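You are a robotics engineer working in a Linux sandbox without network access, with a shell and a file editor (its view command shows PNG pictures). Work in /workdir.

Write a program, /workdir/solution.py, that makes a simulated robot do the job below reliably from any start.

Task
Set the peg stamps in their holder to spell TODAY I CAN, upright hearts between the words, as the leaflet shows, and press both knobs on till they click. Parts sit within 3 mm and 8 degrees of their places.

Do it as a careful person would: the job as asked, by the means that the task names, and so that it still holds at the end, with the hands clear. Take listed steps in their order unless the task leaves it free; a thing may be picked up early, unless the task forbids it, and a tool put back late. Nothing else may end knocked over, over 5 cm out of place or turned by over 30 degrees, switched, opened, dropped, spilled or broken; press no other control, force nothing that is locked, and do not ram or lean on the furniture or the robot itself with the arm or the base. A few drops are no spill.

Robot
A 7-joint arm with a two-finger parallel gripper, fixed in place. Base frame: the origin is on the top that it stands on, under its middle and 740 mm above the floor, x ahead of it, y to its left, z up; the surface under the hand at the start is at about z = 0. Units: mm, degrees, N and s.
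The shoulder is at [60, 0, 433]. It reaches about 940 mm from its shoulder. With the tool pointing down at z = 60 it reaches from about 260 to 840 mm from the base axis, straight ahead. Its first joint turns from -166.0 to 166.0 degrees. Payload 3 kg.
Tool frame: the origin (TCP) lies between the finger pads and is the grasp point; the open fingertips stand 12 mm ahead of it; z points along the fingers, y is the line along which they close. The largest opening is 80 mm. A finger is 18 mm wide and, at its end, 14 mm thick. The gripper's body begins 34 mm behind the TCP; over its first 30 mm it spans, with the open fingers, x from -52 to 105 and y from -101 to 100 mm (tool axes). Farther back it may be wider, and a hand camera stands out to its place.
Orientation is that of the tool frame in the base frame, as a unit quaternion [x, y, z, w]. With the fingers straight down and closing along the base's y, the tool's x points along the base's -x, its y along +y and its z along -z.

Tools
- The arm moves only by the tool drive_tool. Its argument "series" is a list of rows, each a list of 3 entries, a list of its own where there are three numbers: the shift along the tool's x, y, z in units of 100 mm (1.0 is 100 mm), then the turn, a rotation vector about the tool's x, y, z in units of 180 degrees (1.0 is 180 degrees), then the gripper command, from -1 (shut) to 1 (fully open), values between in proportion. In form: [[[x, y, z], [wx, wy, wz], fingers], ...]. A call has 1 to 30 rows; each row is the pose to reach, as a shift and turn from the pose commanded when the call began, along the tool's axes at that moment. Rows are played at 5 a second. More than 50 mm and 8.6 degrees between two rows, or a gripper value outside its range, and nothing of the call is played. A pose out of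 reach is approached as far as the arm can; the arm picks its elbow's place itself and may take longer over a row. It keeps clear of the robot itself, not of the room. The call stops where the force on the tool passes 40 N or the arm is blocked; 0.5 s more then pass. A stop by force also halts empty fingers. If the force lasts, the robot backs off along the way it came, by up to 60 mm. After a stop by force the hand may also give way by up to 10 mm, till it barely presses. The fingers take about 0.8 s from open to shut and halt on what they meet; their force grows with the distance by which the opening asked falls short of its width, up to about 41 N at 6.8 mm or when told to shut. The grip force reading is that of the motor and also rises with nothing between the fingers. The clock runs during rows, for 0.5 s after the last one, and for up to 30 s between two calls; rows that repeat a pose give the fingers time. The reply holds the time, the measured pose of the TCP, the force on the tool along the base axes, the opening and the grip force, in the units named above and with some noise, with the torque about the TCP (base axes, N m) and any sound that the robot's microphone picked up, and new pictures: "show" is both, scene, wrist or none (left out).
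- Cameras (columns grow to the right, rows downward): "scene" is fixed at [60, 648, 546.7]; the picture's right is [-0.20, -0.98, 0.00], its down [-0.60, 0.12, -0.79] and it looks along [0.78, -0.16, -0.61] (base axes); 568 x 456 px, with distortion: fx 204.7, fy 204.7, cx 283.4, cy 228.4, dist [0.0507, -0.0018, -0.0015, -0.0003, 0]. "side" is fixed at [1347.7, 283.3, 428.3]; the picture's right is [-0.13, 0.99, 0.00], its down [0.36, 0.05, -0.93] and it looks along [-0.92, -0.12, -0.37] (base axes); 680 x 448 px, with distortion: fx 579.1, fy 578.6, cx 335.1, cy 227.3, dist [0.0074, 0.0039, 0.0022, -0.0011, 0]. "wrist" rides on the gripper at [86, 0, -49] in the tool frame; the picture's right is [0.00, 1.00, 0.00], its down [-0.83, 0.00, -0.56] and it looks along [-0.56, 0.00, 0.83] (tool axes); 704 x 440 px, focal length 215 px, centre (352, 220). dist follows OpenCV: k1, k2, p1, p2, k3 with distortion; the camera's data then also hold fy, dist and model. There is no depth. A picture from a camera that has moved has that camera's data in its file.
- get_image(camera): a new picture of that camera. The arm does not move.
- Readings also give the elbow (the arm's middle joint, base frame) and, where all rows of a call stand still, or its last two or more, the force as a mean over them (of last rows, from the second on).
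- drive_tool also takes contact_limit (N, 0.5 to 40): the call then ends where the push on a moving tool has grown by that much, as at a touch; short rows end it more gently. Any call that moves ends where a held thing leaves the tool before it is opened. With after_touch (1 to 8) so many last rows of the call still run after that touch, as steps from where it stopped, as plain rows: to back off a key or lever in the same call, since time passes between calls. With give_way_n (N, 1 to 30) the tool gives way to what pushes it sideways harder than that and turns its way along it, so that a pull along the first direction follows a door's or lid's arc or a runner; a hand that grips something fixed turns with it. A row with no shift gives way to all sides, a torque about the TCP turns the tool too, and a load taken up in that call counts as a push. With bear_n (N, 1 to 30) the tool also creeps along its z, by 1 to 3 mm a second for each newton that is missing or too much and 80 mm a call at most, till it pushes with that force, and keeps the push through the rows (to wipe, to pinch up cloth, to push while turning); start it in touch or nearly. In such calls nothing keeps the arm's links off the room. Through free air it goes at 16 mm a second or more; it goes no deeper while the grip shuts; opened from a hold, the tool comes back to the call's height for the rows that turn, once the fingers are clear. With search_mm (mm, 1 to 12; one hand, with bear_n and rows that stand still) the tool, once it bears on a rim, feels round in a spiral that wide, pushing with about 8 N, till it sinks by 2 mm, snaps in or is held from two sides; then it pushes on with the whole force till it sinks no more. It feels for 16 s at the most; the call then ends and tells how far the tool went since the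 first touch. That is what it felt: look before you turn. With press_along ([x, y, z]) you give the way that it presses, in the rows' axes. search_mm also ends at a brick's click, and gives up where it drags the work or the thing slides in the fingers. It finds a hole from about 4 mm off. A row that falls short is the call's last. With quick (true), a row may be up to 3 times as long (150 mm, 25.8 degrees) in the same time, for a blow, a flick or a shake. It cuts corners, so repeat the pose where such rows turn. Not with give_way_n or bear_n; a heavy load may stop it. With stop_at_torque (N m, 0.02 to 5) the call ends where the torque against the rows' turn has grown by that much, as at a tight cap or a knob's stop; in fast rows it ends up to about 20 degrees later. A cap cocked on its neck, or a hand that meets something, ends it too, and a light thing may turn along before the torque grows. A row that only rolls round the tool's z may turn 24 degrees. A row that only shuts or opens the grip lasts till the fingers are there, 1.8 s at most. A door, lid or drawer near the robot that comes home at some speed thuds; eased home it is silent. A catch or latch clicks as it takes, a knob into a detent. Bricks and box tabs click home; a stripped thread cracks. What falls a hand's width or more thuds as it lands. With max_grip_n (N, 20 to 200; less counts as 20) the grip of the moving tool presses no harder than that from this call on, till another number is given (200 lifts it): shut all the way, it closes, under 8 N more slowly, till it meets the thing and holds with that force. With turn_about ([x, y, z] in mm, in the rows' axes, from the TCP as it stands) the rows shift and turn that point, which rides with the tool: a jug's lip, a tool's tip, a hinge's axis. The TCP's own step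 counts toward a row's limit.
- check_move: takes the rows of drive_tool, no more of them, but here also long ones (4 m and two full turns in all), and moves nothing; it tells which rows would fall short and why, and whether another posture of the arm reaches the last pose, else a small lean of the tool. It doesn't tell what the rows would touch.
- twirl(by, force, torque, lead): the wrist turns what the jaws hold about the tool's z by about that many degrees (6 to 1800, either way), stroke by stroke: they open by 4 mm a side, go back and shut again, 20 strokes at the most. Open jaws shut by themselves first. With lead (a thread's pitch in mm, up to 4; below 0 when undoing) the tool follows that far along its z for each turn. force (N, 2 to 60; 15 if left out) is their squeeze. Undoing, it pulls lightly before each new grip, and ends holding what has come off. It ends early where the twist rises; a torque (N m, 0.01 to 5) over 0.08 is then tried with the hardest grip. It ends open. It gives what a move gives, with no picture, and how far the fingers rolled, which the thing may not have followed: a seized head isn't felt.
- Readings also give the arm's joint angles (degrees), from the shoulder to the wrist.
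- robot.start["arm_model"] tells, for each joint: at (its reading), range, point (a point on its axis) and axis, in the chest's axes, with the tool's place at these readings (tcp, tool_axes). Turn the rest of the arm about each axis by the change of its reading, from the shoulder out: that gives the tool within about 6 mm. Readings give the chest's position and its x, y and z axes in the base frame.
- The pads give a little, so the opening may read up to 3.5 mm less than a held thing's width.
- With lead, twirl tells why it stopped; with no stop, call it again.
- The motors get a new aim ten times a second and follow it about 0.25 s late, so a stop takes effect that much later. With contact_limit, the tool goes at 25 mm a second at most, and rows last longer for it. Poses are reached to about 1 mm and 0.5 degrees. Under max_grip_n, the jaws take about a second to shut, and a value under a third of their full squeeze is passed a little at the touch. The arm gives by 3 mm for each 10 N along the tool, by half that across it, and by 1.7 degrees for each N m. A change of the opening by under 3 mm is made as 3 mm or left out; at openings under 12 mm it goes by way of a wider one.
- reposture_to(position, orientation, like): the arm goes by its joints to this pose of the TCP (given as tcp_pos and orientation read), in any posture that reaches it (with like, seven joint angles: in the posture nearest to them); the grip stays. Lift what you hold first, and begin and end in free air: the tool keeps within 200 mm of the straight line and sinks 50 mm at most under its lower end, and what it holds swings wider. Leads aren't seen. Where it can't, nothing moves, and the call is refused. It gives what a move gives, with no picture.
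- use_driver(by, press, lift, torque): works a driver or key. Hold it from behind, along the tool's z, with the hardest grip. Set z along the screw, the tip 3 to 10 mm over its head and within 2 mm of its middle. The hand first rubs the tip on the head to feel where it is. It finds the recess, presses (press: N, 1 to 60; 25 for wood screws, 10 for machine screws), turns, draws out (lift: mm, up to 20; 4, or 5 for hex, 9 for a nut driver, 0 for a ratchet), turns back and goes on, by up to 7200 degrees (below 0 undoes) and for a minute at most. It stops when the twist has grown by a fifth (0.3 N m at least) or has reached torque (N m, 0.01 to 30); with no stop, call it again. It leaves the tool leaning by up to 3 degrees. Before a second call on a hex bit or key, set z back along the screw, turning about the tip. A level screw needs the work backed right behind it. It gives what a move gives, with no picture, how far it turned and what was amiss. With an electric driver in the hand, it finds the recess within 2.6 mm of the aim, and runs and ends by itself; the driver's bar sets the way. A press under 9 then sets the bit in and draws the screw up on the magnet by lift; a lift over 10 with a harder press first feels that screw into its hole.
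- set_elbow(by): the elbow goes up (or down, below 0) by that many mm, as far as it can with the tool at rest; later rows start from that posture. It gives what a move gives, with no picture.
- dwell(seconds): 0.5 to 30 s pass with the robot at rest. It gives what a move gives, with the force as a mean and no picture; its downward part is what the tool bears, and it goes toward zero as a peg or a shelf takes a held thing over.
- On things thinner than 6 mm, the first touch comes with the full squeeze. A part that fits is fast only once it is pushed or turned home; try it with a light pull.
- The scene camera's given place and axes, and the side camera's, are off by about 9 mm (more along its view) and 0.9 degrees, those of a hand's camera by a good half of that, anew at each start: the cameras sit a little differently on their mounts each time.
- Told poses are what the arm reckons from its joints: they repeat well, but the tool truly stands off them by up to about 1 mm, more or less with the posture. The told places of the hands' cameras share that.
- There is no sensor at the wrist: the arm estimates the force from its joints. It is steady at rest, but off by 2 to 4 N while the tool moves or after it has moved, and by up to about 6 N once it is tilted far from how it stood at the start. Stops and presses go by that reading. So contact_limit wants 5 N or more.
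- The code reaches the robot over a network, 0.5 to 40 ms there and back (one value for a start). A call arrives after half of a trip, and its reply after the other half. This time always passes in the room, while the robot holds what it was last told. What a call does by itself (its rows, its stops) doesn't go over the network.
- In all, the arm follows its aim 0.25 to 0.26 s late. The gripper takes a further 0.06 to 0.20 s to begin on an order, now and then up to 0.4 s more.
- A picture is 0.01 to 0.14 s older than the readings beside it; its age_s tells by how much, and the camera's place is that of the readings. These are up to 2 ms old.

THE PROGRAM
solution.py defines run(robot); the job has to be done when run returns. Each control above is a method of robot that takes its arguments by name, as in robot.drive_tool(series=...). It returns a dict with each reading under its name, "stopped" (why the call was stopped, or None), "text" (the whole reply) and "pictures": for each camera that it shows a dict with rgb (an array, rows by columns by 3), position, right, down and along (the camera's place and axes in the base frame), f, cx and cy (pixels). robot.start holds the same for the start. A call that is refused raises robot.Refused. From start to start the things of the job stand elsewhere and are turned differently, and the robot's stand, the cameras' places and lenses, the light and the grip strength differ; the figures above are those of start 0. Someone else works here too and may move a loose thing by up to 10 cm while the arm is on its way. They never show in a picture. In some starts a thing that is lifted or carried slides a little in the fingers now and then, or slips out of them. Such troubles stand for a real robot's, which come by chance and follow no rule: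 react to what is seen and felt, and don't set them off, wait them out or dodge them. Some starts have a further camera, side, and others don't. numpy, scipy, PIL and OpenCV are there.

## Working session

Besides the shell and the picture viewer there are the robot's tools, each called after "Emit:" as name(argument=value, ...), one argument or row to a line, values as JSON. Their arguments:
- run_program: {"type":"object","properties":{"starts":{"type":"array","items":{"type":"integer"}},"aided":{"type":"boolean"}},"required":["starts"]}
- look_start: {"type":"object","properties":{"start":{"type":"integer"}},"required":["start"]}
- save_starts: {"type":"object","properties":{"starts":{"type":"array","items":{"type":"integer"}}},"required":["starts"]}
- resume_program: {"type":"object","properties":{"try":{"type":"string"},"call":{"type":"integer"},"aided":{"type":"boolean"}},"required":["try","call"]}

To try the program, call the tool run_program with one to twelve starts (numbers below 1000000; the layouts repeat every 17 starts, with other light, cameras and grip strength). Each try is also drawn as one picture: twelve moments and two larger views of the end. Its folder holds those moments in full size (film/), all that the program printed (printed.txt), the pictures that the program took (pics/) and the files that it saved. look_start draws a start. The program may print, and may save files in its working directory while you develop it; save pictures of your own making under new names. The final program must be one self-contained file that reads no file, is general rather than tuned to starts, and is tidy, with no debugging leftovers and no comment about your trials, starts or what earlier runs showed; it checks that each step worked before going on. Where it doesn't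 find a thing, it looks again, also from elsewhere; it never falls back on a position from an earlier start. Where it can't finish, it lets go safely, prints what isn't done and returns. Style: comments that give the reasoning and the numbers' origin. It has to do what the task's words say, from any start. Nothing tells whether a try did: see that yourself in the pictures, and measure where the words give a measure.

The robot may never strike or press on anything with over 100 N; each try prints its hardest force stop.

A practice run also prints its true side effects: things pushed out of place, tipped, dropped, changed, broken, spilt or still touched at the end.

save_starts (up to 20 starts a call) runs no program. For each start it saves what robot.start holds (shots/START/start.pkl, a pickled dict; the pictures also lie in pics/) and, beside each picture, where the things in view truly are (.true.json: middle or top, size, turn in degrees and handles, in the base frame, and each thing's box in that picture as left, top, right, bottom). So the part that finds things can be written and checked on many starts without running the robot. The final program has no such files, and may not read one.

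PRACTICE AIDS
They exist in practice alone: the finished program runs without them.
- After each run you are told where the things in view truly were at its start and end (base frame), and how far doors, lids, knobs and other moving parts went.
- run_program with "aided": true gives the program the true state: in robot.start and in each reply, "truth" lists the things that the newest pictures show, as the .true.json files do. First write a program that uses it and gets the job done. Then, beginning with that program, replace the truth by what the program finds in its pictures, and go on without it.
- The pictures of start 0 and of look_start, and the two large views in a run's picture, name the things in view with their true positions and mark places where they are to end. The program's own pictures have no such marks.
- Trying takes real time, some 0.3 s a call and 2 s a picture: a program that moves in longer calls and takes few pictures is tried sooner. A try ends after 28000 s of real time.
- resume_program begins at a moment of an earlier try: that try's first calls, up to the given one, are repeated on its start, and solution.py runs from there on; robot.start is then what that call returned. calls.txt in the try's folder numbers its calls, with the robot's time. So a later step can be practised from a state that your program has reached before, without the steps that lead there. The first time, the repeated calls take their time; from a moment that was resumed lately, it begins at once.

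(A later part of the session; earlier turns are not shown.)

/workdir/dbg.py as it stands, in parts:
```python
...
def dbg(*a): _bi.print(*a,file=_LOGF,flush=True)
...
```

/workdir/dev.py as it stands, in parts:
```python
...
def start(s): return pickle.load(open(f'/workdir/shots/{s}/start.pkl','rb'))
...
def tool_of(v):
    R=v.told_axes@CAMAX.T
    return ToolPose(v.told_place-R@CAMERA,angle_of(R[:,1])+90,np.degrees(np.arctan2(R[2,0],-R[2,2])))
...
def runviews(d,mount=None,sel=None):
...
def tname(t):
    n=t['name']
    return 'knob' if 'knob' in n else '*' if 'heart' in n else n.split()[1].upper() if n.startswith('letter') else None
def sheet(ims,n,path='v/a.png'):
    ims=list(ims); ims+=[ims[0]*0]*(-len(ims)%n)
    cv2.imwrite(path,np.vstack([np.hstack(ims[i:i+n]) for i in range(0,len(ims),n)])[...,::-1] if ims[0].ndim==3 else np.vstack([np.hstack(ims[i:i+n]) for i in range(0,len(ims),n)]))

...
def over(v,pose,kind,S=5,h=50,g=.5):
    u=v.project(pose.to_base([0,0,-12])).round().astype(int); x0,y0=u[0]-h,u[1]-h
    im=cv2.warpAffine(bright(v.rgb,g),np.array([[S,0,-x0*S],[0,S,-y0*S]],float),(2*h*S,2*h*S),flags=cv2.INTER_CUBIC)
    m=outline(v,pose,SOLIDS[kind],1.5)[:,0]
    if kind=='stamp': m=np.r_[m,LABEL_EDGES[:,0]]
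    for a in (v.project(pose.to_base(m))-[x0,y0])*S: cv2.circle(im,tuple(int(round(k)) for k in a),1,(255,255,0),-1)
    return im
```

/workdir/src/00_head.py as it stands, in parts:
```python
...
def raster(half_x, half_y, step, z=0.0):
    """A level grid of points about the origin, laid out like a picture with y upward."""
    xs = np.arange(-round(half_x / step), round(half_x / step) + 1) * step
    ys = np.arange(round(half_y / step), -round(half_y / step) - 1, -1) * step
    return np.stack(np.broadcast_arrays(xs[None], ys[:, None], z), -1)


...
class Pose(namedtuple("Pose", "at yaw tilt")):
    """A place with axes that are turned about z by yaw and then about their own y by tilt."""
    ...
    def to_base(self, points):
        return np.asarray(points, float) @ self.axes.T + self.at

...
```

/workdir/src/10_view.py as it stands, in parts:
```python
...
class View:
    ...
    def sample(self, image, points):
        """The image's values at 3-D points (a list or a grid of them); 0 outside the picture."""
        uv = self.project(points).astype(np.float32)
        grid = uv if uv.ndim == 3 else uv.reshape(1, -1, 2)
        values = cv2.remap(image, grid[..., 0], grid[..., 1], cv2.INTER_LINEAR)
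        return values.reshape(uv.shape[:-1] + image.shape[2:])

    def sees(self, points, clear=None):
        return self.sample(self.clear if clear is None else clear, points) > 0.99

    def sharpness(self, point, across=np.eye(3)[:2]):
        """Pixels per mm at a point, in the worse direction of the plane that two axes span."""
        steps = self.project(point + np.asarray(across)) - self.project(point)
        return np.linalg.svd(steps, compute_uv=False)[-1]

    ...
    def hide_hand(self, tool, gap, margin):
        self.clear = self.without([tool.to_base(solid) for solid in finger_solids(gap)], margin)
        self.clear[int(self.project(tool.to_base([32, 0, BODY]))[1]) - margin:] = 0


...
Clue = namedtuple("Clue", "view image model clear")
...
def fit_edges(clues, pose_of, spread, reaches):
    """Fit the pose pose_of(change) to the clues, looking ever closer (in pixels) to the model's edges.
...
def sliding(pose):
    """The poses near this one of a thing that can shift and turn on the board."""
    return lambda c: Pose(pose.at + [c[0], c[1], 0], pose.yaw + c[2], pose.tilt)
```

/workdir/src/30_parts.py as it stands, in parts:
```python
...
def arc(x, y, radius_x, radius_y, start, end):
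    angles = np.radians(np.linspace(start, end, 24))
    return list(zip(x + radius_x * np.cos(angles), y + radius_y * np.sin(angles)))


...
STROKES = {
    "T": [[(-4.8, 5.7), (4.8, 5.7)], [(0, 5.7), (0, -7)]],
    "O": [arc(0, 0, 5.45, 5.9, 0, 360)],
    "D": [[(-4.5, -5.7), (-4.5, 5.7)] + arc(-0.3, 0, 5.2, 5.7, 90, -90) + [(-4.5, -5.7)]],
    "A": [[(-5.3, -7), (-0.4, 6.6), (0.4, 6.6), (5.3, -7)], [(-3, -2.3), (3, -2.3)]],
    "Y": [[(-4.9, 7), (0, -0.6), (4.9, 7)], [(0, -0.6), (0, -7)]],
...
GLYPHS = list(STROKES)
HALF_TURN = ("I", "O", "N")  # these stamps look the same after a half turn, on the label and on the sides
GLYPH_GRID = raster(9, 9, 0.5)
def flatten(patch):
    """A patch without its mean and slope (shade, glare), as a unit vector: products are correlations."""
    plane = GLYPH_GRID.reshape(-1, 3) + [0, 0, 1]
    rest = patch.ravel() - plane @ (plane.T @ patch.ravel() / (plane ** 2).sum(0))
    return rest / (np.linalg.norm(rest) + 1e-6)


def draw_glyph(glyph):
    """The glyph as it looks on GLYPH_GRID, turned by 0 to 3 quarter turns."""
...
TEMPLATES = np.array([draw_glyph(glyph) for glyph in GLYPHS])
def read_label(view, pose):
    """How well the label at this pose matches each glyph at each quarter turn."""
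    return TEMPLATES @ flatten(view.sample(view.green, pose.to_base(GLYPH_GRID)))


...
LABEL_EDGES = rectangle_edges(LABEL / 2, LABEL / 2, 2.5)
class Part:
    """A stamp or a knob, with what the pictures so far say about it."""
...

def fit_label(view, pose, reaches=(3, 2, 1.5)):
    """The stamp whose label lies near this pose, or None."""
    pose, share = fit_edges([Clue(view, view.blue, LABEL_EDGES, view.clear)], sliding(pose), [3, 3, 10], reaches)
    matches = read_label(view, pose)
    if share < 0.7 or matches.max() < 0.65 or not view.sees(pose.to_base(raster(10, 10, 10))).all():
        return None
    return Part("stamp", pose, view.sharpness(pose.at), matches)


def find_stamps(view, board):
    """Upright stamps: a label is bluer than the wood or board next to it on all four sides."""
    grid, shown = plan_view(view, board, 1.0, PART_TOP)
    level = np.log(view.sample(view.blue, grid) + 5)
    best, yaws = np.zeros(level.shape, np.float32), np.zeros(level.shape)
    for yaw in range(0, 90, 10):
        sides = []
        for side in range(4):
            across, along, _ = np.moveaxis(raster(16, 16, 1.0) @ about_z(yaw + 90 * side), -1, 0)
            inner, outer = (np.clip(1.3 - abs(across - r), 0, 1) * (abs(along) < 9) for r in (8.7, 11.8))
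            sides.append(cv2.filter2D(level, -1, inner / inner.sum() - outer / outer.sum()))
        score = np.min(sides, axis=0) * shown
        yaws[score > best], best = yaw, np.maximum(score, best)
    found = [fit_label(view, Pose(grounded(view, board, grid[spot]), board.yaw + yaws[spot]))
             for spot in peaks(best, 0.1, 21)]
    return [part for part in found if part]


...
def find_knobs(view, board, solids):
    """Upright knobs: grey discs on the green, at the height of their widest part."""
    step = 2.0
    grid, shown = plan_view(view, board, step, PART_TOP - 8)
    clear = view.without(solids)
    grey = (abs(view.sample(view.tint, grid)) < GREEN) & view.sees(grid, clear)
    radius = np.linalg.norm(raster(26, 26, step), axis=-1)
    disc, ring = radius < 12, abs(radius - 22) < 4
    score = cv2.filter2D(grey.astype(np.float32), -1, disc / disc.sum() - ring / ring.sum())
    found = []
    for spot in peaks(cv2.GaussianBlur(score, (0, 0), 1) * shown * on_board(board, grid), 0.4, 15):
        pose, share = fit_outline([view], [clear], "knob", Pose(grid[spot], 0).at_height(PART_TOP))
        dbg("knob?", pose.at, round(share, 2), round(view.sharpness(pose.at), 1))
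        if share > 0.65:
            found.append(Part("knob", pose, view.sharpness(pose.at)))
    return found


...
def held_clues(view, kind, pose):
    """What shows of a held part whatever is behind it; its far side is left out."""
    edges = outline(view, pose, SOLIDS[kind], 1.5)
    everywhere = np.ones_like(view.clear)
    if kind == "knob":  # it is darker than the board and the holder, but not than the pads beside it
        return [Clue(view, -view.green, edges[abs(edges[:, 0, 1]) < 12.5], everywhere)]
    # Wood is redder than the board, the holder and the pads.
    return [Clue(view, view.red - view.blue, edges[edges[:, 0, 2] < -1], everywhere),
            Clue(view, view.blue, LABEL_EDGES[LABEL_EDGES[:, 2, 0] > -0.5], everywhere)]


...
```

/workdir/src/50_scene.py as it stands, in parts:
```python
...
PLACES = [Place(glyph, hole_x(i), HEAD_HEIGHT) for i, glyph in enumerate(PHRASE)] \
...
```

```bash
cd /workdir && grep -v '^  mv\|^  pic\|^  straight' runs/009_start5/log.txt | cut -c1-220; tail -12 runs/009_start5/log.txt | cut -c1-250; cat runs/009_start5/printed.txt | tail -30
```

```text
holder Pose(at=array([504.58, 197.67,  21.49]), yaw=180.23740443301224, tilt=0.0) 0.94
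holder Pose(at=array([505.57, 198.33,  20.93]), yaw=180.0280198991966, tilt=0.0) 0.92
holder Pose(at=array([512.45, 200.18,  21.32]), yaw=180.29487517545493, tilt=0.0) 0.97
holder Pose(at=array([508.13, 207.06,  21.02]), yaw=180.1569709466113, tilt=0.0) 0.99
holder Pose(at=array([503.59, 203.97,  21.9 ]), yaw=180.1385700264285, tilt=0.0) 0.97
cal [-1.01  2.73  1.46 -0.4  -0.27 -0.59] Pose(at=array([507.79, 202.33,  22.  ]), yaw=180.63030650784052, tilt=0.0) [1.   0.95 1.   1.  ]
holder Pose(at=array([507.65, 202.34,  22.  ]), yaw=180.61188399654807, tilt=0.0) 1.0
knob? [544.77 311.98  37.  ] 1.0 0.7
knob? [433.53 308.88  37.  ] 0.98 0.7
knob? [433.24 308.86  37.  ] 0.89 1.6
knob? [544.78 311.89  37.  ] 0.96 1.4
knob? [100.09  76.64  37.  ] 0.1 0.6
stock [('D', [677.0, 329.0, 37.0], 270), ('*', [356.0, 328.0, 37.0], 264), ('knob', [545.0, 312.0, 37.0], 7), ('knob', [433.0, 309.0, 37.0], 0), ('Y', [757.0, 330.0, 37.0], 181), ('C', [775.0, 256.0, 37.0], 532), ('*', [
pick T Grasp(turn=90, tilt=0) True
knob? [434.16 308.5   37.  ] 0.96 0.8
knob? [423.88 217.3   37.  ] 0.04 1.5
  true held letter t stamp [0.84 0.91 0.5 ] yaw 0 tilt 0 exp 0
held [-0.6  -0.07  0.21] 0.8 0.99
  true held letter t stamp [ 0.41 -0.7  -0.4 ] yaw 0 tilt 0 exp 0
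held [-0.69 -0.21  0.3 ] -0.3 0.95
holder Pose(at=array([507.71, 202.57,  22.  ]), yaw=180.62336082243576, tilt=0.0) 0.98
seat Place(name='T', x=-125.0, z=16.0) short -0.2 [ 0.25 -0.03 -0.2 ]
seated ('T', array([-0.01, -0.26,  0.  ]), np.float64(-0.36717038875937646))
pick O Grasp(turn=180, tilt=0) True
  true held letter o stamp [ 1.21 -1.03  0.5 ] yaw -1 tilt 1 exp 0
held [-0.45  0.05  0.33] 1.0 1.0
  true held letter o stamp [ 1.43 -0.72 -0.11] yaw -1 tilt 1 exp 0
held [-0.45  0.07  0.34] -0.8 0.95
holder Pose(at=array([507.54, 202.48,  22.  ]), yaw=180.63224999439356, tilt=0.0) 1.0
seat Place(name='O', x=-100.0, z=16.0) short -0.0 [ 0.27  0.02 -0.  ]
seated ('O', array([0.65, 0.04, 0.  ]), np.float64(-0.04665603514845884))
pick D Grasp(turn=90, tilt=0) True
knob? [781.89 256.99  37.  ] 0.16 2.0
knob? [543.91 312.2   37.  ] 0.82 1.2
  true held letter d stamp [0.45 0.6  0.5 ] yaw 0 tilt 0 exp 0
held [-0.92  0.08  0.15] 1.2 0.99
  true held letter d stamp [-0.14  0.1   0.1 ] yaw 0 tilt 0 exp 0
held [-1.03 -0.12  0.12] -0.4 0.95
holder Pose(at=array([507.95, 202.41,  22.  ]), yaw=180.67945153372486, tilt=0.0) 0.88
seat Place(name='D', x=-75.0, z=16.0) short -0.3 [-0.   0.2 -0.3]
seated ('D', array([0.27, 0.15, 0.  ]), np.float64(0.025874983666710705))
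pick A Grasp(turn=0, tilt=-10) True
knob? [827.88 337.78  37.  ] 0.38 0.8
  true held letter a stamp [0.37 0.93 0.5 ] yaw 0 tilt 1 exp 0
held [-0.76  0.04 -0.08] 2.5 0.88
  true held letter a stamp [-0.31  0.61 -0.6 ] yaw 0 tilt 0 exp 0
held [-0.11 -0.11  0.65] 1.8 0.94
holder Pose(at=array([507.61, 202.35,  22.  ]), yaw=180.69086030334557, tilt=0.0) 0.88
seat Place(name='A', x=-50.0, z=16.0) short 0.3 [0.21 0.06 0.3 ]
seated ('A', array([ 0.21, -0.05,  0.  ]), np.float64(-1.7996211048127009))
pick Y Grasp(turn=0, tilt=0) True
knob? [669.6  218.89  37.  ] 0.13 2.2
  true held letter y stamp [-0.35  0.6   0.5 ] yaw 0 tilt 0 exp 0
held [-0.76 -0.23  0.31] 0.3 0.96
  true held letter y stamp [ 0.26  0.6  -0.4 ] yaw -1 tilt 0 exp 0
held [-0.52 -0.13  0.58] -0.8 1.0
holder Pose(at=array([507.82, 202.34,  22.  ]), yaw=180.70942397142557, tilt=0.0) 0.92
seat Place(name='Y', x=-25.0, z=16.0) short 0.3 [0.73 0.36 0.3 ]
seated ('Y', array([-0.2, -0.1,  0. ]), np.float64(-0.8780797084816641))
pick * Grasp(turn=0, tilt=0) True
knob? [433.75 308.23  37.  ] 0.89 1.3
knob? [544.89 311.55  37.  ] 0.97 0.9
knob? [166.94 334.5   37.  ] 0.22 1.0
  true held heart stamp [-0.32 -0.16  0.5 ] yaw 1 tilt 1 exp 0
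held [-1.15 -0.03  0.52] 1.0 0.91
  true held heart stamp [-0.14  0.62  0.4 ] yaw 0 tilt 1 exp 0
held [-0.91  0.03  0.5 ] -0.6 0.88
holder Pose(at=array([508.08, 202.5 ,  22.  ]), yaw=180.5839885958417, tilt=0.0) 0.92
seat Place(name='*', x=0.0, z=16.0) short -0.1 [-0.41 -0.49 -0.1 ]
seated ('*', array([-0.13, -0.34,  0.  ]), np.float64(-0.09532294748063919))
pick I Grasp(turn=180, tilt=-10) True
knob? [219.77  87.2   37.  ] 0.09 0.9
  true held letter i stamp [ 0.6  -0.71  0.5 ] yaw 0 tilt 0 exp 0
held [-0.66  0.16  0.19] 1.7 0.91
  true held letter i stamp [ 0.26 -0.2  -0.5 ] yaw 0 tilt 0 exp 0
held [-0.55 -0.39  0.33] -1.1 0.99
holder Pose(at=array([507.45, 202.63,  22.  ]), yaw=180.64647296575927, tilt=0.0) 1.0
seat Place(name='I', x=25.0, z=16.0) short 0.1 [0.58 0.04 0.1 ]
seated ('I', array([0.62, 0.23, 0.  ]), np.float64(0.5988448725143201))
pick * Grasp(turn=180, tilt=20) True
  true held heart stamp [ 0.88 -0.41  0.5 ] yaw 1 tilt 0 exp 0
  mv t226 [483.6 202.4  37.4] 0.9 -9.9 err [-0.5  0.1 -0.1] F [0.0, -0.1, -0.8] gap 31.5 0.1 q [21, 41, 4, 130, 4, 19, -161]   
  mv t227 [483.6 202.4  80. ] 0.9 -9.9 err [-0.9 -0.4  0.5] F [0.6, 0.6, -0.4] gap 31.5 0.0 q [20, 33, 4, 133, 4, 23, -161]   
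  pic 38
seated ('I', array([0.62, 0.23, 0.  ]), np.float64(0.5988448725143201))
pick * Grasp(turn=180, tilt=20) True
  mv t230 [826.1 261.3  80. ] 0.3 20.0 err [-0.6 -1.6 -0.3] F [1.0, 1.3, -1.0] gap 35.3 0.1 q [23, 72, -6, 63, -3, 27, -155]   
  pic 39
  mv t232 [825.7 261.1  60.9] 0.2 20.0 err [-0.5 -2.1 -0.1] F [0.2, 0.1, -0.4] gap 35.3 0.1 q [23, 74, -6, 60, -4, 27, -155]   
  mv t234 [825.7 261.1  36.9] 0.2 20.0 err [-0.3 -1.7 -0.3] F [0.9, 2.2, -0.3] gap 35.3 0.0 q [23, 79, -6, 55, -4, 27, -155] {'contact_limit': 8}  
  mv t235 [825.7 261.1  36.9] 0.2 20.0 err [-0.3 -1.7 -0.4] F [0.8, 2.1, -0.5] gap 22.4 28.0 q [23, 79, -6, 55, -4, 27, -155]   
  pic 40
  true held heart stamp [ 0.88 -0.41  0.5 ] yaw 1 tilt 0 exp 0
  File "<frozen runpy>", line 88, in _run_code
  File "solution.py", line 1564, in run
    Job(robot).work()
    ~~~~~~~~~~~~~~~^^
  File "solution.py", line 1556, in work
    self.fill(place)
    ~~~~~~~~~^^^^^^^
  File "solution.py", line 1527, in fill
    self.take(part, grasp)
    ~~~~~~~~~^^^^^^^^^^^^^
  File "solution.py", line 1385, in take
    self.sighted = self.sight(self.look()) or self.hold
                   ~~~~~~~~~~^^^^^^^^^^^^^
  File "solution.py", line 1393, in sight
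    pose, share = fit_held(view, self.hold.kind, self.hold.part_at(tool).pose)
                  ~~~~~~~~^^^^^^^^^^^^^^^^^^^^^^^^^^^^^^^^^^^^^^^^^^^^^^^^^^^^
  File "solution.py", line 722, in fit_held
    scores = edge_scores(held_clues(view, kind, tipped), tipped, shifts, 0.8) \
             ~~~~~~~~~~~^^^^^^^^^^^^^^^^^^^^^^^^^^^^^^^^^^^^^^^^^^^^^^^^^^^^^
  File "solution.py", line 255, in edge_scores
    seen = view.sees(outer, clear)
  File "solution.py", line 176, in sees
    return self.sample(self.clear if clear is None else clear, points) > 0.99
           ~~~~~~~~~~~^^^^^^^^^^^^^^^^^^^^^^^^^^^^^^^^^^^^^^^^^^^^^^^^
  File "solution.py", line 172, in sample
    values = cv2.remap(image, grid[..., 0], grid[..., 1], cv2.INTER_LINEAR)
cv2.error: OpenCV(4.12.0) /io/opencv/modules/imgproc/src/imgwarp.cpp:1703: error: (-215:Assertion failed) !_map1.empty() in function 'remap'
```

```bash
cd /workdir && grep -n 'pic\|seated' runs/009_start2/log.txt | grep -B1 seated | cut -c1-100; cat > t12.py <<'E'
from dev import *
import re
L=open('runs/009_start2/log.txt').read().split('\n')
ids=[]
for i,l in enumerate(L):
    if l.startswith('seated'):
        ids.append(int(L[i-1].split()[1]))
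V=runviews('009_start2',sel=ids)
ims=[]
for k,i in enumerate(ids):
    v=V[i]; H=Pose(*v.rec['holder']); pl=PLACES[k]
    pose=Pose(H.to_base([pl.x,0,pl.z]),H.yaw)
    v.clear[:]=1; v.hide_hand(tool_of(v),v.rec['gap'],2)
    p,share=fit_edges([Clue(v,v.blue,LABEL_EDGES,v.clear)],sliding(pose),[3,3,10],(3,2,1.5))
    print(pl.name,p.at-pose.at,share,read_label(v,p).max(),v.sees(p.to_base(raster(10,10,10))).all())
    ims.append(over(v,p,'stamp',S=4,h=45,g=.8))
sheet(ims,4)
E
python3 t12.py
```

```text
161:  pic 21
162:seated ('T', array([0.62, 0.36, 0.  ]), np.float64(-0.3216557074305513))
--
190:  pic 25
191:seated ('O', array([ 0.37, -0.32,  0.  ]), np.float64(0.14699291113763024))
--
218:  pic 29
219:seated ('D', array([0.27, 0.43, 0.  ]), np.float64(-0.4987369930116188))
--
242:  pic 33
243:seated ('A', array([ 0.51, -0.29,  0.  ]), np.float64(-0.2882610449689764))
--
267:  pic 37
268:seated ('Y', array([0.38, 0.44, 0.  ]), np.float64(-0.2867524962765913))
--
296:  pic 41
297:seated None
--
350:  pic 48
351:seated None
T [0.62 0.36 0.  ] 1.0 0.9415890073109993 True
O [ 0.37 -0.32  0.  ] 1.0 0.9271358478915328 True
D [0.27 0.43 0.  ] 1.0 0.9744783178428633 True
A [ 0.51 -0.29  0.  ] 1.0 0.975041302320329 True
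Y [0.38 0.44 0.  ] 1.0 0.9742477627541788 True
* [-1.12 -1.82  0.  ] 1.0 0.4653031886580057 True
I [-0.03 -0.15  0.  ] 1.0 0.3812915199243912 True
```

View /workdir/v/a.png

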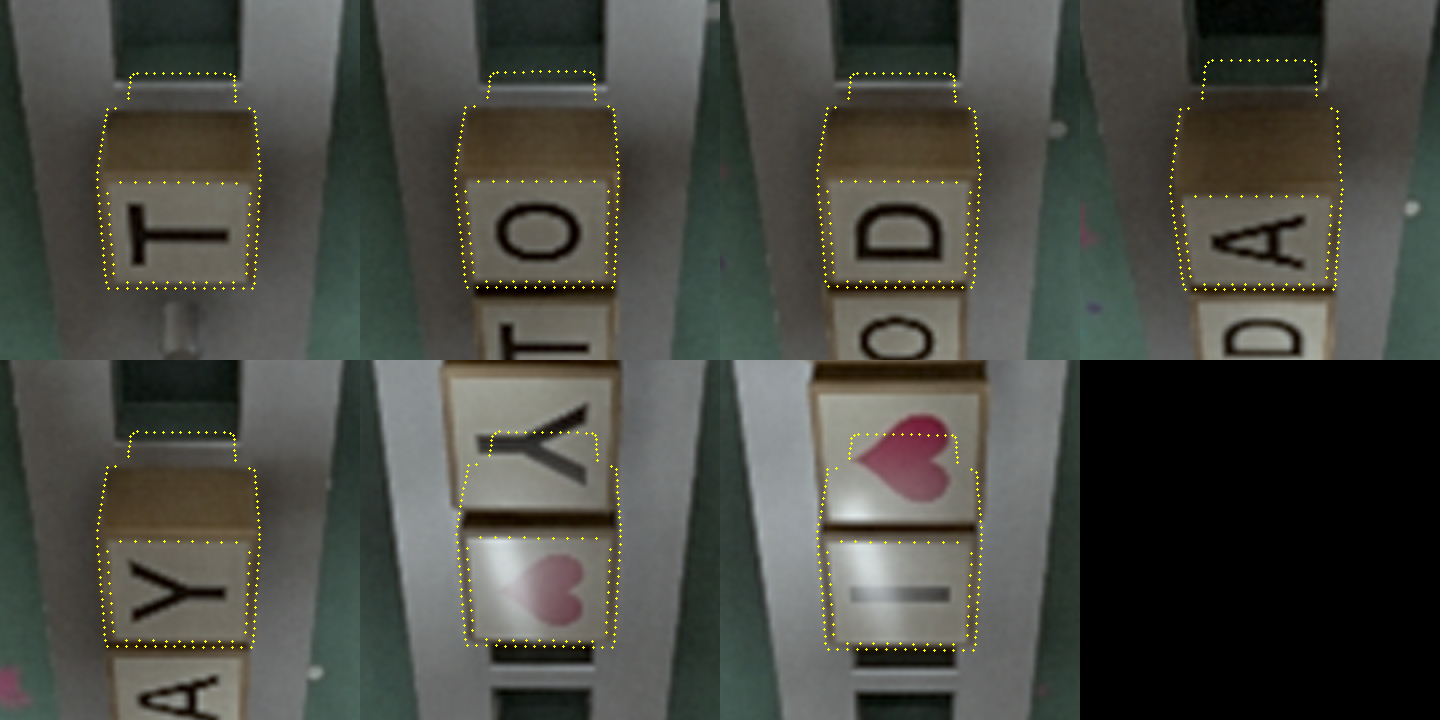

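```bash
cd /workdir && cat > t13.py <<'E'
from dev import *
out=[]
for d in ['006_start16','006_start3','006_start5','006_start9','007_start5','008_start2','008_start5','009_start2','009_start5']:
    try: V=runviews(d)
    except Exception as e: print(d,e); continue
    n=0
    for i,v in enumerate(V):
        T=v.rec.get('truth')
        if not T: continue
        for t in T:
            g=tname(t)
            if g in (None,'knob') or t.get('tilt',0)>3: continue
            c=np.array(t['centre'])+[0,0,15.5]
            if c[2]>45: continue
            pose=Pose(c,t['yaw'])
            if not v.sees(pose.to_base(raster(10,10,10))).all(): continue
            s=v.sharpness(c)
            if s<0.45: continue
            p,share=fit_edges([Clue(v,v.blue,LABEL_EDGES,v.clear)],sliding(pose),[3,3,10],(3,2,1.5))
            if share<0.7: continue
            out.append((g,v.sample(v.green,p.to_base(GLYPH_GRID)),s,d,i,share)); n+=1
    print(d,n)
pickle.dump(out,open('patches2.pkl','wb'))
E
python3 t13.py; python3 - <<'E'
import pickle,glob
r=pickle.load(open('/workdir/runs/009_start2/v030.pkl','rb'))
print(r['truth'][:3])
E
```

```text
006_start16 44
006_start3 46
006_start5 46
006_start9 50
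007_start5 132
008_start2 137
008_start5 53
009_start2 195
009_start5 114
[{'name': 'stamp holder', 'centre': [538.0, 129.0, 19.0], 'size': [364.0, 48.0, 26.0], 'yaw': 178.0, 'tilt': 0, 'foot_top_z': [6.0, 32.0]}, {'name': 'letter t stamp', 'centre': [663.0, 125.0, 23.0], 'size': [23.0, 23.0, 31.0], 'yaw': 178.0, 'tilt': 0, 'foot_top_z': [7.0, 38.0]}, {'name': 'letter o stamp', 'centre': [637.0, 125.0, 23.0], 'size': [23.0, 23.0, 31.0], 'yaw': 178.0, 'tilt': 0, 'foot_top_z': [7.0, 38.0]}]
```

```bash
cd /workdir && cat > t14.py <<'E'
from dev import *
import dev
D=pickle.load(open('patches2.pkl','rb'))
plane=GLYPH_GRID.reshape(-1,3)+[0,0,1]
def mk(sig,log):
    def fl(p):
        p=p.astype(np.float32)
        if sig:
            p=cv2.GaussianBlur(p,(0,0),1.0,borderType=cv2.BORDER_REFLECT)-cv2.GaussianBlur(p,(0,0),sig,borderType=cv2.BORDER_REFLECT)
            if log:
                e=np.sqrt(cv2.GaussianBlur(p*p,(0,0),6,borderType=cv2.BORDER_REFLECT)); p=p/(e+0.5*e.mean()+1e-6)
            p=p[1:-1,1:-1]; r=p.ravel()-p.mean()
        else:
            r=p.ravel()-plane@(plane.T@p.ravel()/(plane**2).sum(0))
        return r/(np.linalg.norm(r)+1e-6)
    return fl
for O in ((5.45,5.9),(5.0,5.5),(5.1,5.7)):
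  STROKES['O'][:]=[arc(0,0,*O,0,360)]
  for sig,log in ((0,0),(3,0),(4,0),(6,0),(4,1)):
    fl=mk(sig,log); dev.flatten=fl
    T=np.array([draw_glyph(g) for g in GLYPHS])
    res=[]
    for g,p,s,d,i,sh in D:
        m=T@fl(p); k=GLYPHS.index(g)
        qs=[0,2] if g in HALF_TURN else [0]
        good=m[k,qs].max(); mm=m.copy(); mm[k,qs]=-1
        res.append((good,good-mm.max(),s,g))
    a=np.array([r[:3] for r in res]); G=np.array([r[3] for r in res])
    print(O,sig,log,'good pct',np.percentile(a[:,0],[0,1,5,50]).round(2),'margin',np.percentile(a[G!='O',1],[0,1,5,50]).round(2),'O',np.percentile(a[G=='O',1],[0,5,50]).round(3),np.median(a[G=='O',0]).round(2),'wrong',(a[:,1]<0).sum(),'<.65',(a[:,0]<.65).sum(),len(a))
E
python3 t14.py
```

```text
(5.45, 5.9) 0 0 good pct [0.23 0.53 0.78 0.95] margin [-0.18  0.    0.07  0.14] O [-0.06 -0.02  0.02] 0.91 wrong 17 <.65 13 817
(5.45, 5.9) 3 0 good pct [0.05 0.48 0.67 0.92] margin [-0.14 -0.02  0.07  0.25] O [-0.08 -0.04  0.03] 0.86 wrong 21 <.65 31 817
(5.45, 5.9) 4 0 good pct [0.11 0.52 0.72 0.93] margin [-0.1  -0.    0.08  0.24] O [-0.08 -0.03  0.03] 0.89 wrong 15 <.65 26 817
(5.45, 5.9) 6 0 good pct [0.22 0.53 0.75 0.94] margin [-0.12  0.02  0.08  0.2 ] O [-0.07 -0.03  0.03] 0.91 wrong 12 <.65 18 817
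(5.45, 5.9) 4 1 good pct [0.11 0.52 0.71 0.94] margin [-0.12 -0.    0.08  0.23] O [-0.08 -0.03  0.03] 0.89 wrong 16 <.65 24 817
(5.0, 5.5) 0 0 good pct [0.23 0.53 0.79 0.96] margin [-0.18  0.    0.07  0.14] O [-0.01  0.01  0.03] 0.97 wrong 9 <.65 13 817
(5.0, 5.5) 3 0 good pct [0.05 0.48 0.67 0.93] margin [-0.14 -0.02  0.08  0.25] O [-0.02  0.03  0.05] 0.96 wrong 13 <.65 31 817
(5.0, 5.5) 4 0 good pct [0.11 0.52 0.72 0.94] margin [-0.1  -0.    0.08  0.24] O [-0.02  0.03  0.04] 0.97 wrong 9 <.65 26 817
(5.0, 5.5) 6 0 good pct [0.22 0.54 0.76 0.95] margin [-0.12  0.02  0.07  0.2 ] O [-0.02  0.02  0.03] 0.97 wrong 6 <.65 18 817
(5.0, 5.5) 4 1 good pct [0.11 0.52 0.72 0.94] margin [-0.12 -0.    0.08  0.23] O [-0.02  0.02  0.04] 0.97 wrong 10 <.65 24 817
(5.1, 5.7) 0 0 good pct [0.23 0.53 0.79 0.95] margin [-0.18  0.    0.06  0.14] O [-0.03  0.    0.03] 0.96 wrong 11 <.65 13 817
(5.1, 5.7) 3 0 good pct [0.05 0.48 0.67 0.92] margin [-0.14 -0.02  0.08  0.25] O [-0.04  0.01  0.06] 0.94 wrong 13 <.65 31 817
(5.1, 5.7) 4 0 good pct [0.11 0.52 0.72 0.94] margin [-0.1  -0.    0.08  0.24] O [-0.04  0.01  0.05] 0.95 wrong 9 <.65 26 817
(5.1, 5.7) 6 0 good pct [0.22 0.54 0.76 0.95] margin [-0.12  0.02  0.07  0.2 ] O [-0.04  0.01  0.04] 0.96 wrong 6 <.65 18 817
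(5.1, 5.7) 4 1 good pct [0.11 0.52 0.72 0.94] margin [-0.12 -0.    0.08  0.23] O [-0.04  0.01  0.05] 0.96 wrong 11 <.65 24 817
```

```bash
cd /workdir && sed -i 's/"O": \[arc(0, 0, 5.45, 5.9, 0, 360)\]/"O": [arc(0, 0, 5.0, 5.5, 0, 360)]/' src/30_parts.py && cat > t15.py <<'E'
from dev import *
D=pickle.load(open('patches2.pkl','rb'))
ims=[]
for g,p,s,d,i,sh in D:
    m=TEMPLATES@flatten(p); k=GLYPHS.index(g)
    qs=[0,2] if g in HALF_TURN else [0]
    good=m[k,qs].max(); mm=m.copy(); mm[k,qs]=-1
    if good-mm.max()<0.0 or good<0.65:
        print(g,d,i,round(s,2),round(good,2),GLYPHS[mm.max(1).argmax()],mm[mm.max(1).argmax()].argmax(),round(mm.max(),2))
        ims.append(cv2.resize(np.clip(p/p.max()*255,0,255).astype('u1'),(148,148)))
sheet(ims,8)
E
python3 t15.py
```

```text
Y 008_start2 9 1.67 0.62 A 2 0.56
I 008_start2 10 1.03 0.23 T 2 0.29
Y 008_start2 17 0.48 0.6 * 1 0.6
Y 008_start2 18 0.48 0.51 * 1 0.58
Y 008_start2 30 0.46 0.66 A 2 0.76
I 009_start2 10 1.03 0.23 T 2 0.29
I 009_start2 11 1.62 0.25 T 0 0.28
Y 009_start2 21 0.47 0.37 * 1 0.54
T 009_start2 29 0.82 0.51 E 0 0.48
Y 009_start2 30 0.45 0.72 A 2 0.77
* 009_start2 41 1.25 0.44 Y 0 0.3
D 009_start2 44 1.51 0.59 D 1 0.5
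I 009_start2 48 1.24 0.39 T 0 0.36
D 009_start2 51 1.51 0.52 D 3 0.46
O 009_start5 30 0.71 0.61 D 0 0.62
```

View /workdir/v/a.png

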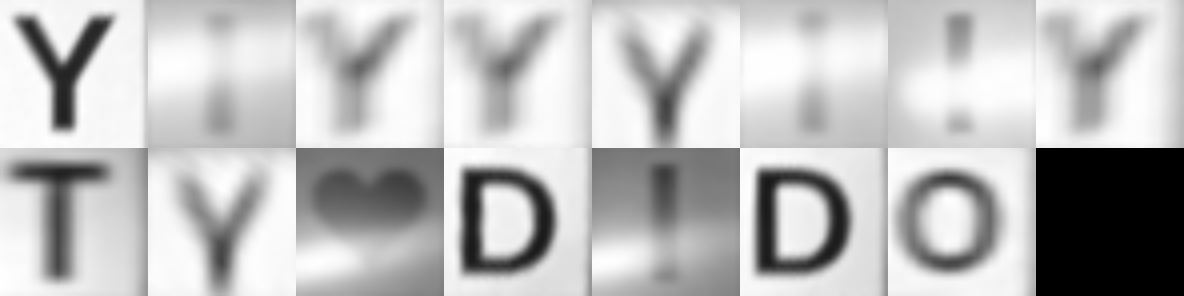

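```bash
cd /workdir && python3 - <<'E'
import re
def sub(path,old,new,cnt=1):
    s=open(path).read()
    assert s.count(old)>=1,(path,old)
    assert cnt!=1 or s.count(old)==1,(path,old,s.count(old))
    open(path,'w').write(s.replace(old,new))
P='src/30_parts.py'
sub(P,'''def fit_label(view, pose, reaches=(3, 2, 1.5)):
    """The stamp whose label lies near this pose, or None."""
    pose, share = fit_edges([Clue(view, view.blue, LABEL_EDGES, view.clear)], sliding(pose), [3, 3, 10], reaches)
    matches = read_label(view, pose)
    if share < 0.7 or matches.max() < 0.65 or not view.sees(pose.to_base(raster(10, 10, 10))).all():
        return None
    return Part("stamp", pose, view.sharpness(pose.at), matches)
''','''def fit_label(view, pose):
    """The stamp whose label lies near this pose, or None. Under glare it is found by its edges, but not read."""
    pose, share = fit_edges([Clue(view, view.blue, LABEL_EDGES, view.clear)], sliding(pose), [3, 3, 10], (3, 2, 1.5))
    matches = read_label(view, pose)
    legible = matches.max() > 0.65  # a clear label matches its glyph by 0.8 to 0.98
    if share < (0.7 if legible else 0.9) or not view.sees(pose.to_base(raster(10, 10, 10))).all():
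        return None
    return Part("stamp", pose, view.sharpness(pose.at), matches if legible else None)
''')
sub(P,"    return [part for part in found if part]\n","    return [part for part in found if part and part.name in GLYPHS]\n")
sub(P,'''        return [Clue(view, -view.green, edges[abs(edges[:, 0, 1]) < 12.5], everywhere)]
    # Wood is redder than the board, the holder and the pads.
    return [Clue(view, view.red - view.blue, edges[edges[:, 0, 2] < -1], everywhere),
            Clue(view, view.blue, LABEL_EDGES[LABEL_EDGES[:, 2, 0] > -0.5], everywhere)]
''','''        models = [(-view.green, edges[abs(edges[:, 0, 1]) < 12.5])]
    else:  # wood is redder than the board, the holder and the pads
        models = [(view.red - view.blue, edges[edges[:, 0, 2] < -1]),
                  (view.blue, LABEL_EDGES[LABEL_EDGES[:, 2, 0] > -0.5])]
    return [Clue(view, image, model, everywhere) for image, model in models if len(model)]
''')
sub(P,'''        dbg("knob?", pose.at, round(share, 2), round(view.sharpness(pose.at), 1))
''','''        if share > 0.4: dbg("knob?", pose.at, round(share, 2), round(view.sharpness(pose.at), 1))
''')
E
python3 - <<'E'
import pickle
s=pickle.load(open('/workdir/shots/0/start.pkl','rb'))
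print(s['arm_model']['range'])
E
grep -h "left the tool" -B3 -A6 runs/00[78]*/log.txt | cut -c1-260; grep -h -i "heard" runs/*/printed.txt runs/*/log.txt | cut -c1-300 | head
```

```text
[[-164.0, 164.0], [-99.0, 99.0], [-164.0, 164.0], [6.0, 174.0], [-164.0, 164.0], [-33.0, 179.0], [-209.0, 119.0]]
  pic 39
  true held heart stamp [ 1.01 -0.41  0.5 ] yaw 0 tilt 0 exp 0
  mv t239 [362.5 278.9  80. ] 241.0 0.0 err [-0.2 -0.3  0.3] F [-0.2, -0.2, -1.3] gap 22.4 28.9 q [42, 29, 0, 149, -2, 2, -17]   
  mv t241 [479.7 179.2  76.8] 318.8 -0.0 err [-25.3  20.8   0.6] F [-1.4, 0.4, -0.6] gap 0.0 20.9 q [14, 32, 7, 141, -29, 8, -73]  stopped in row 8: the held thing left the tool; the commanded pose is  
  mv t152 [346.2 200.8  50.1] 0.7 -0.1 err [ 0.2  0.  -1.5] F [0.0, -0.9, 19.2] gap 27.4 28.1 q [36, 34, -2, 156, -6, -10, -141] {'bear_n': 20}  {'mean force': [0.03, -0.93, 16.83], 'heard': 'snap'}
heard: snap
```

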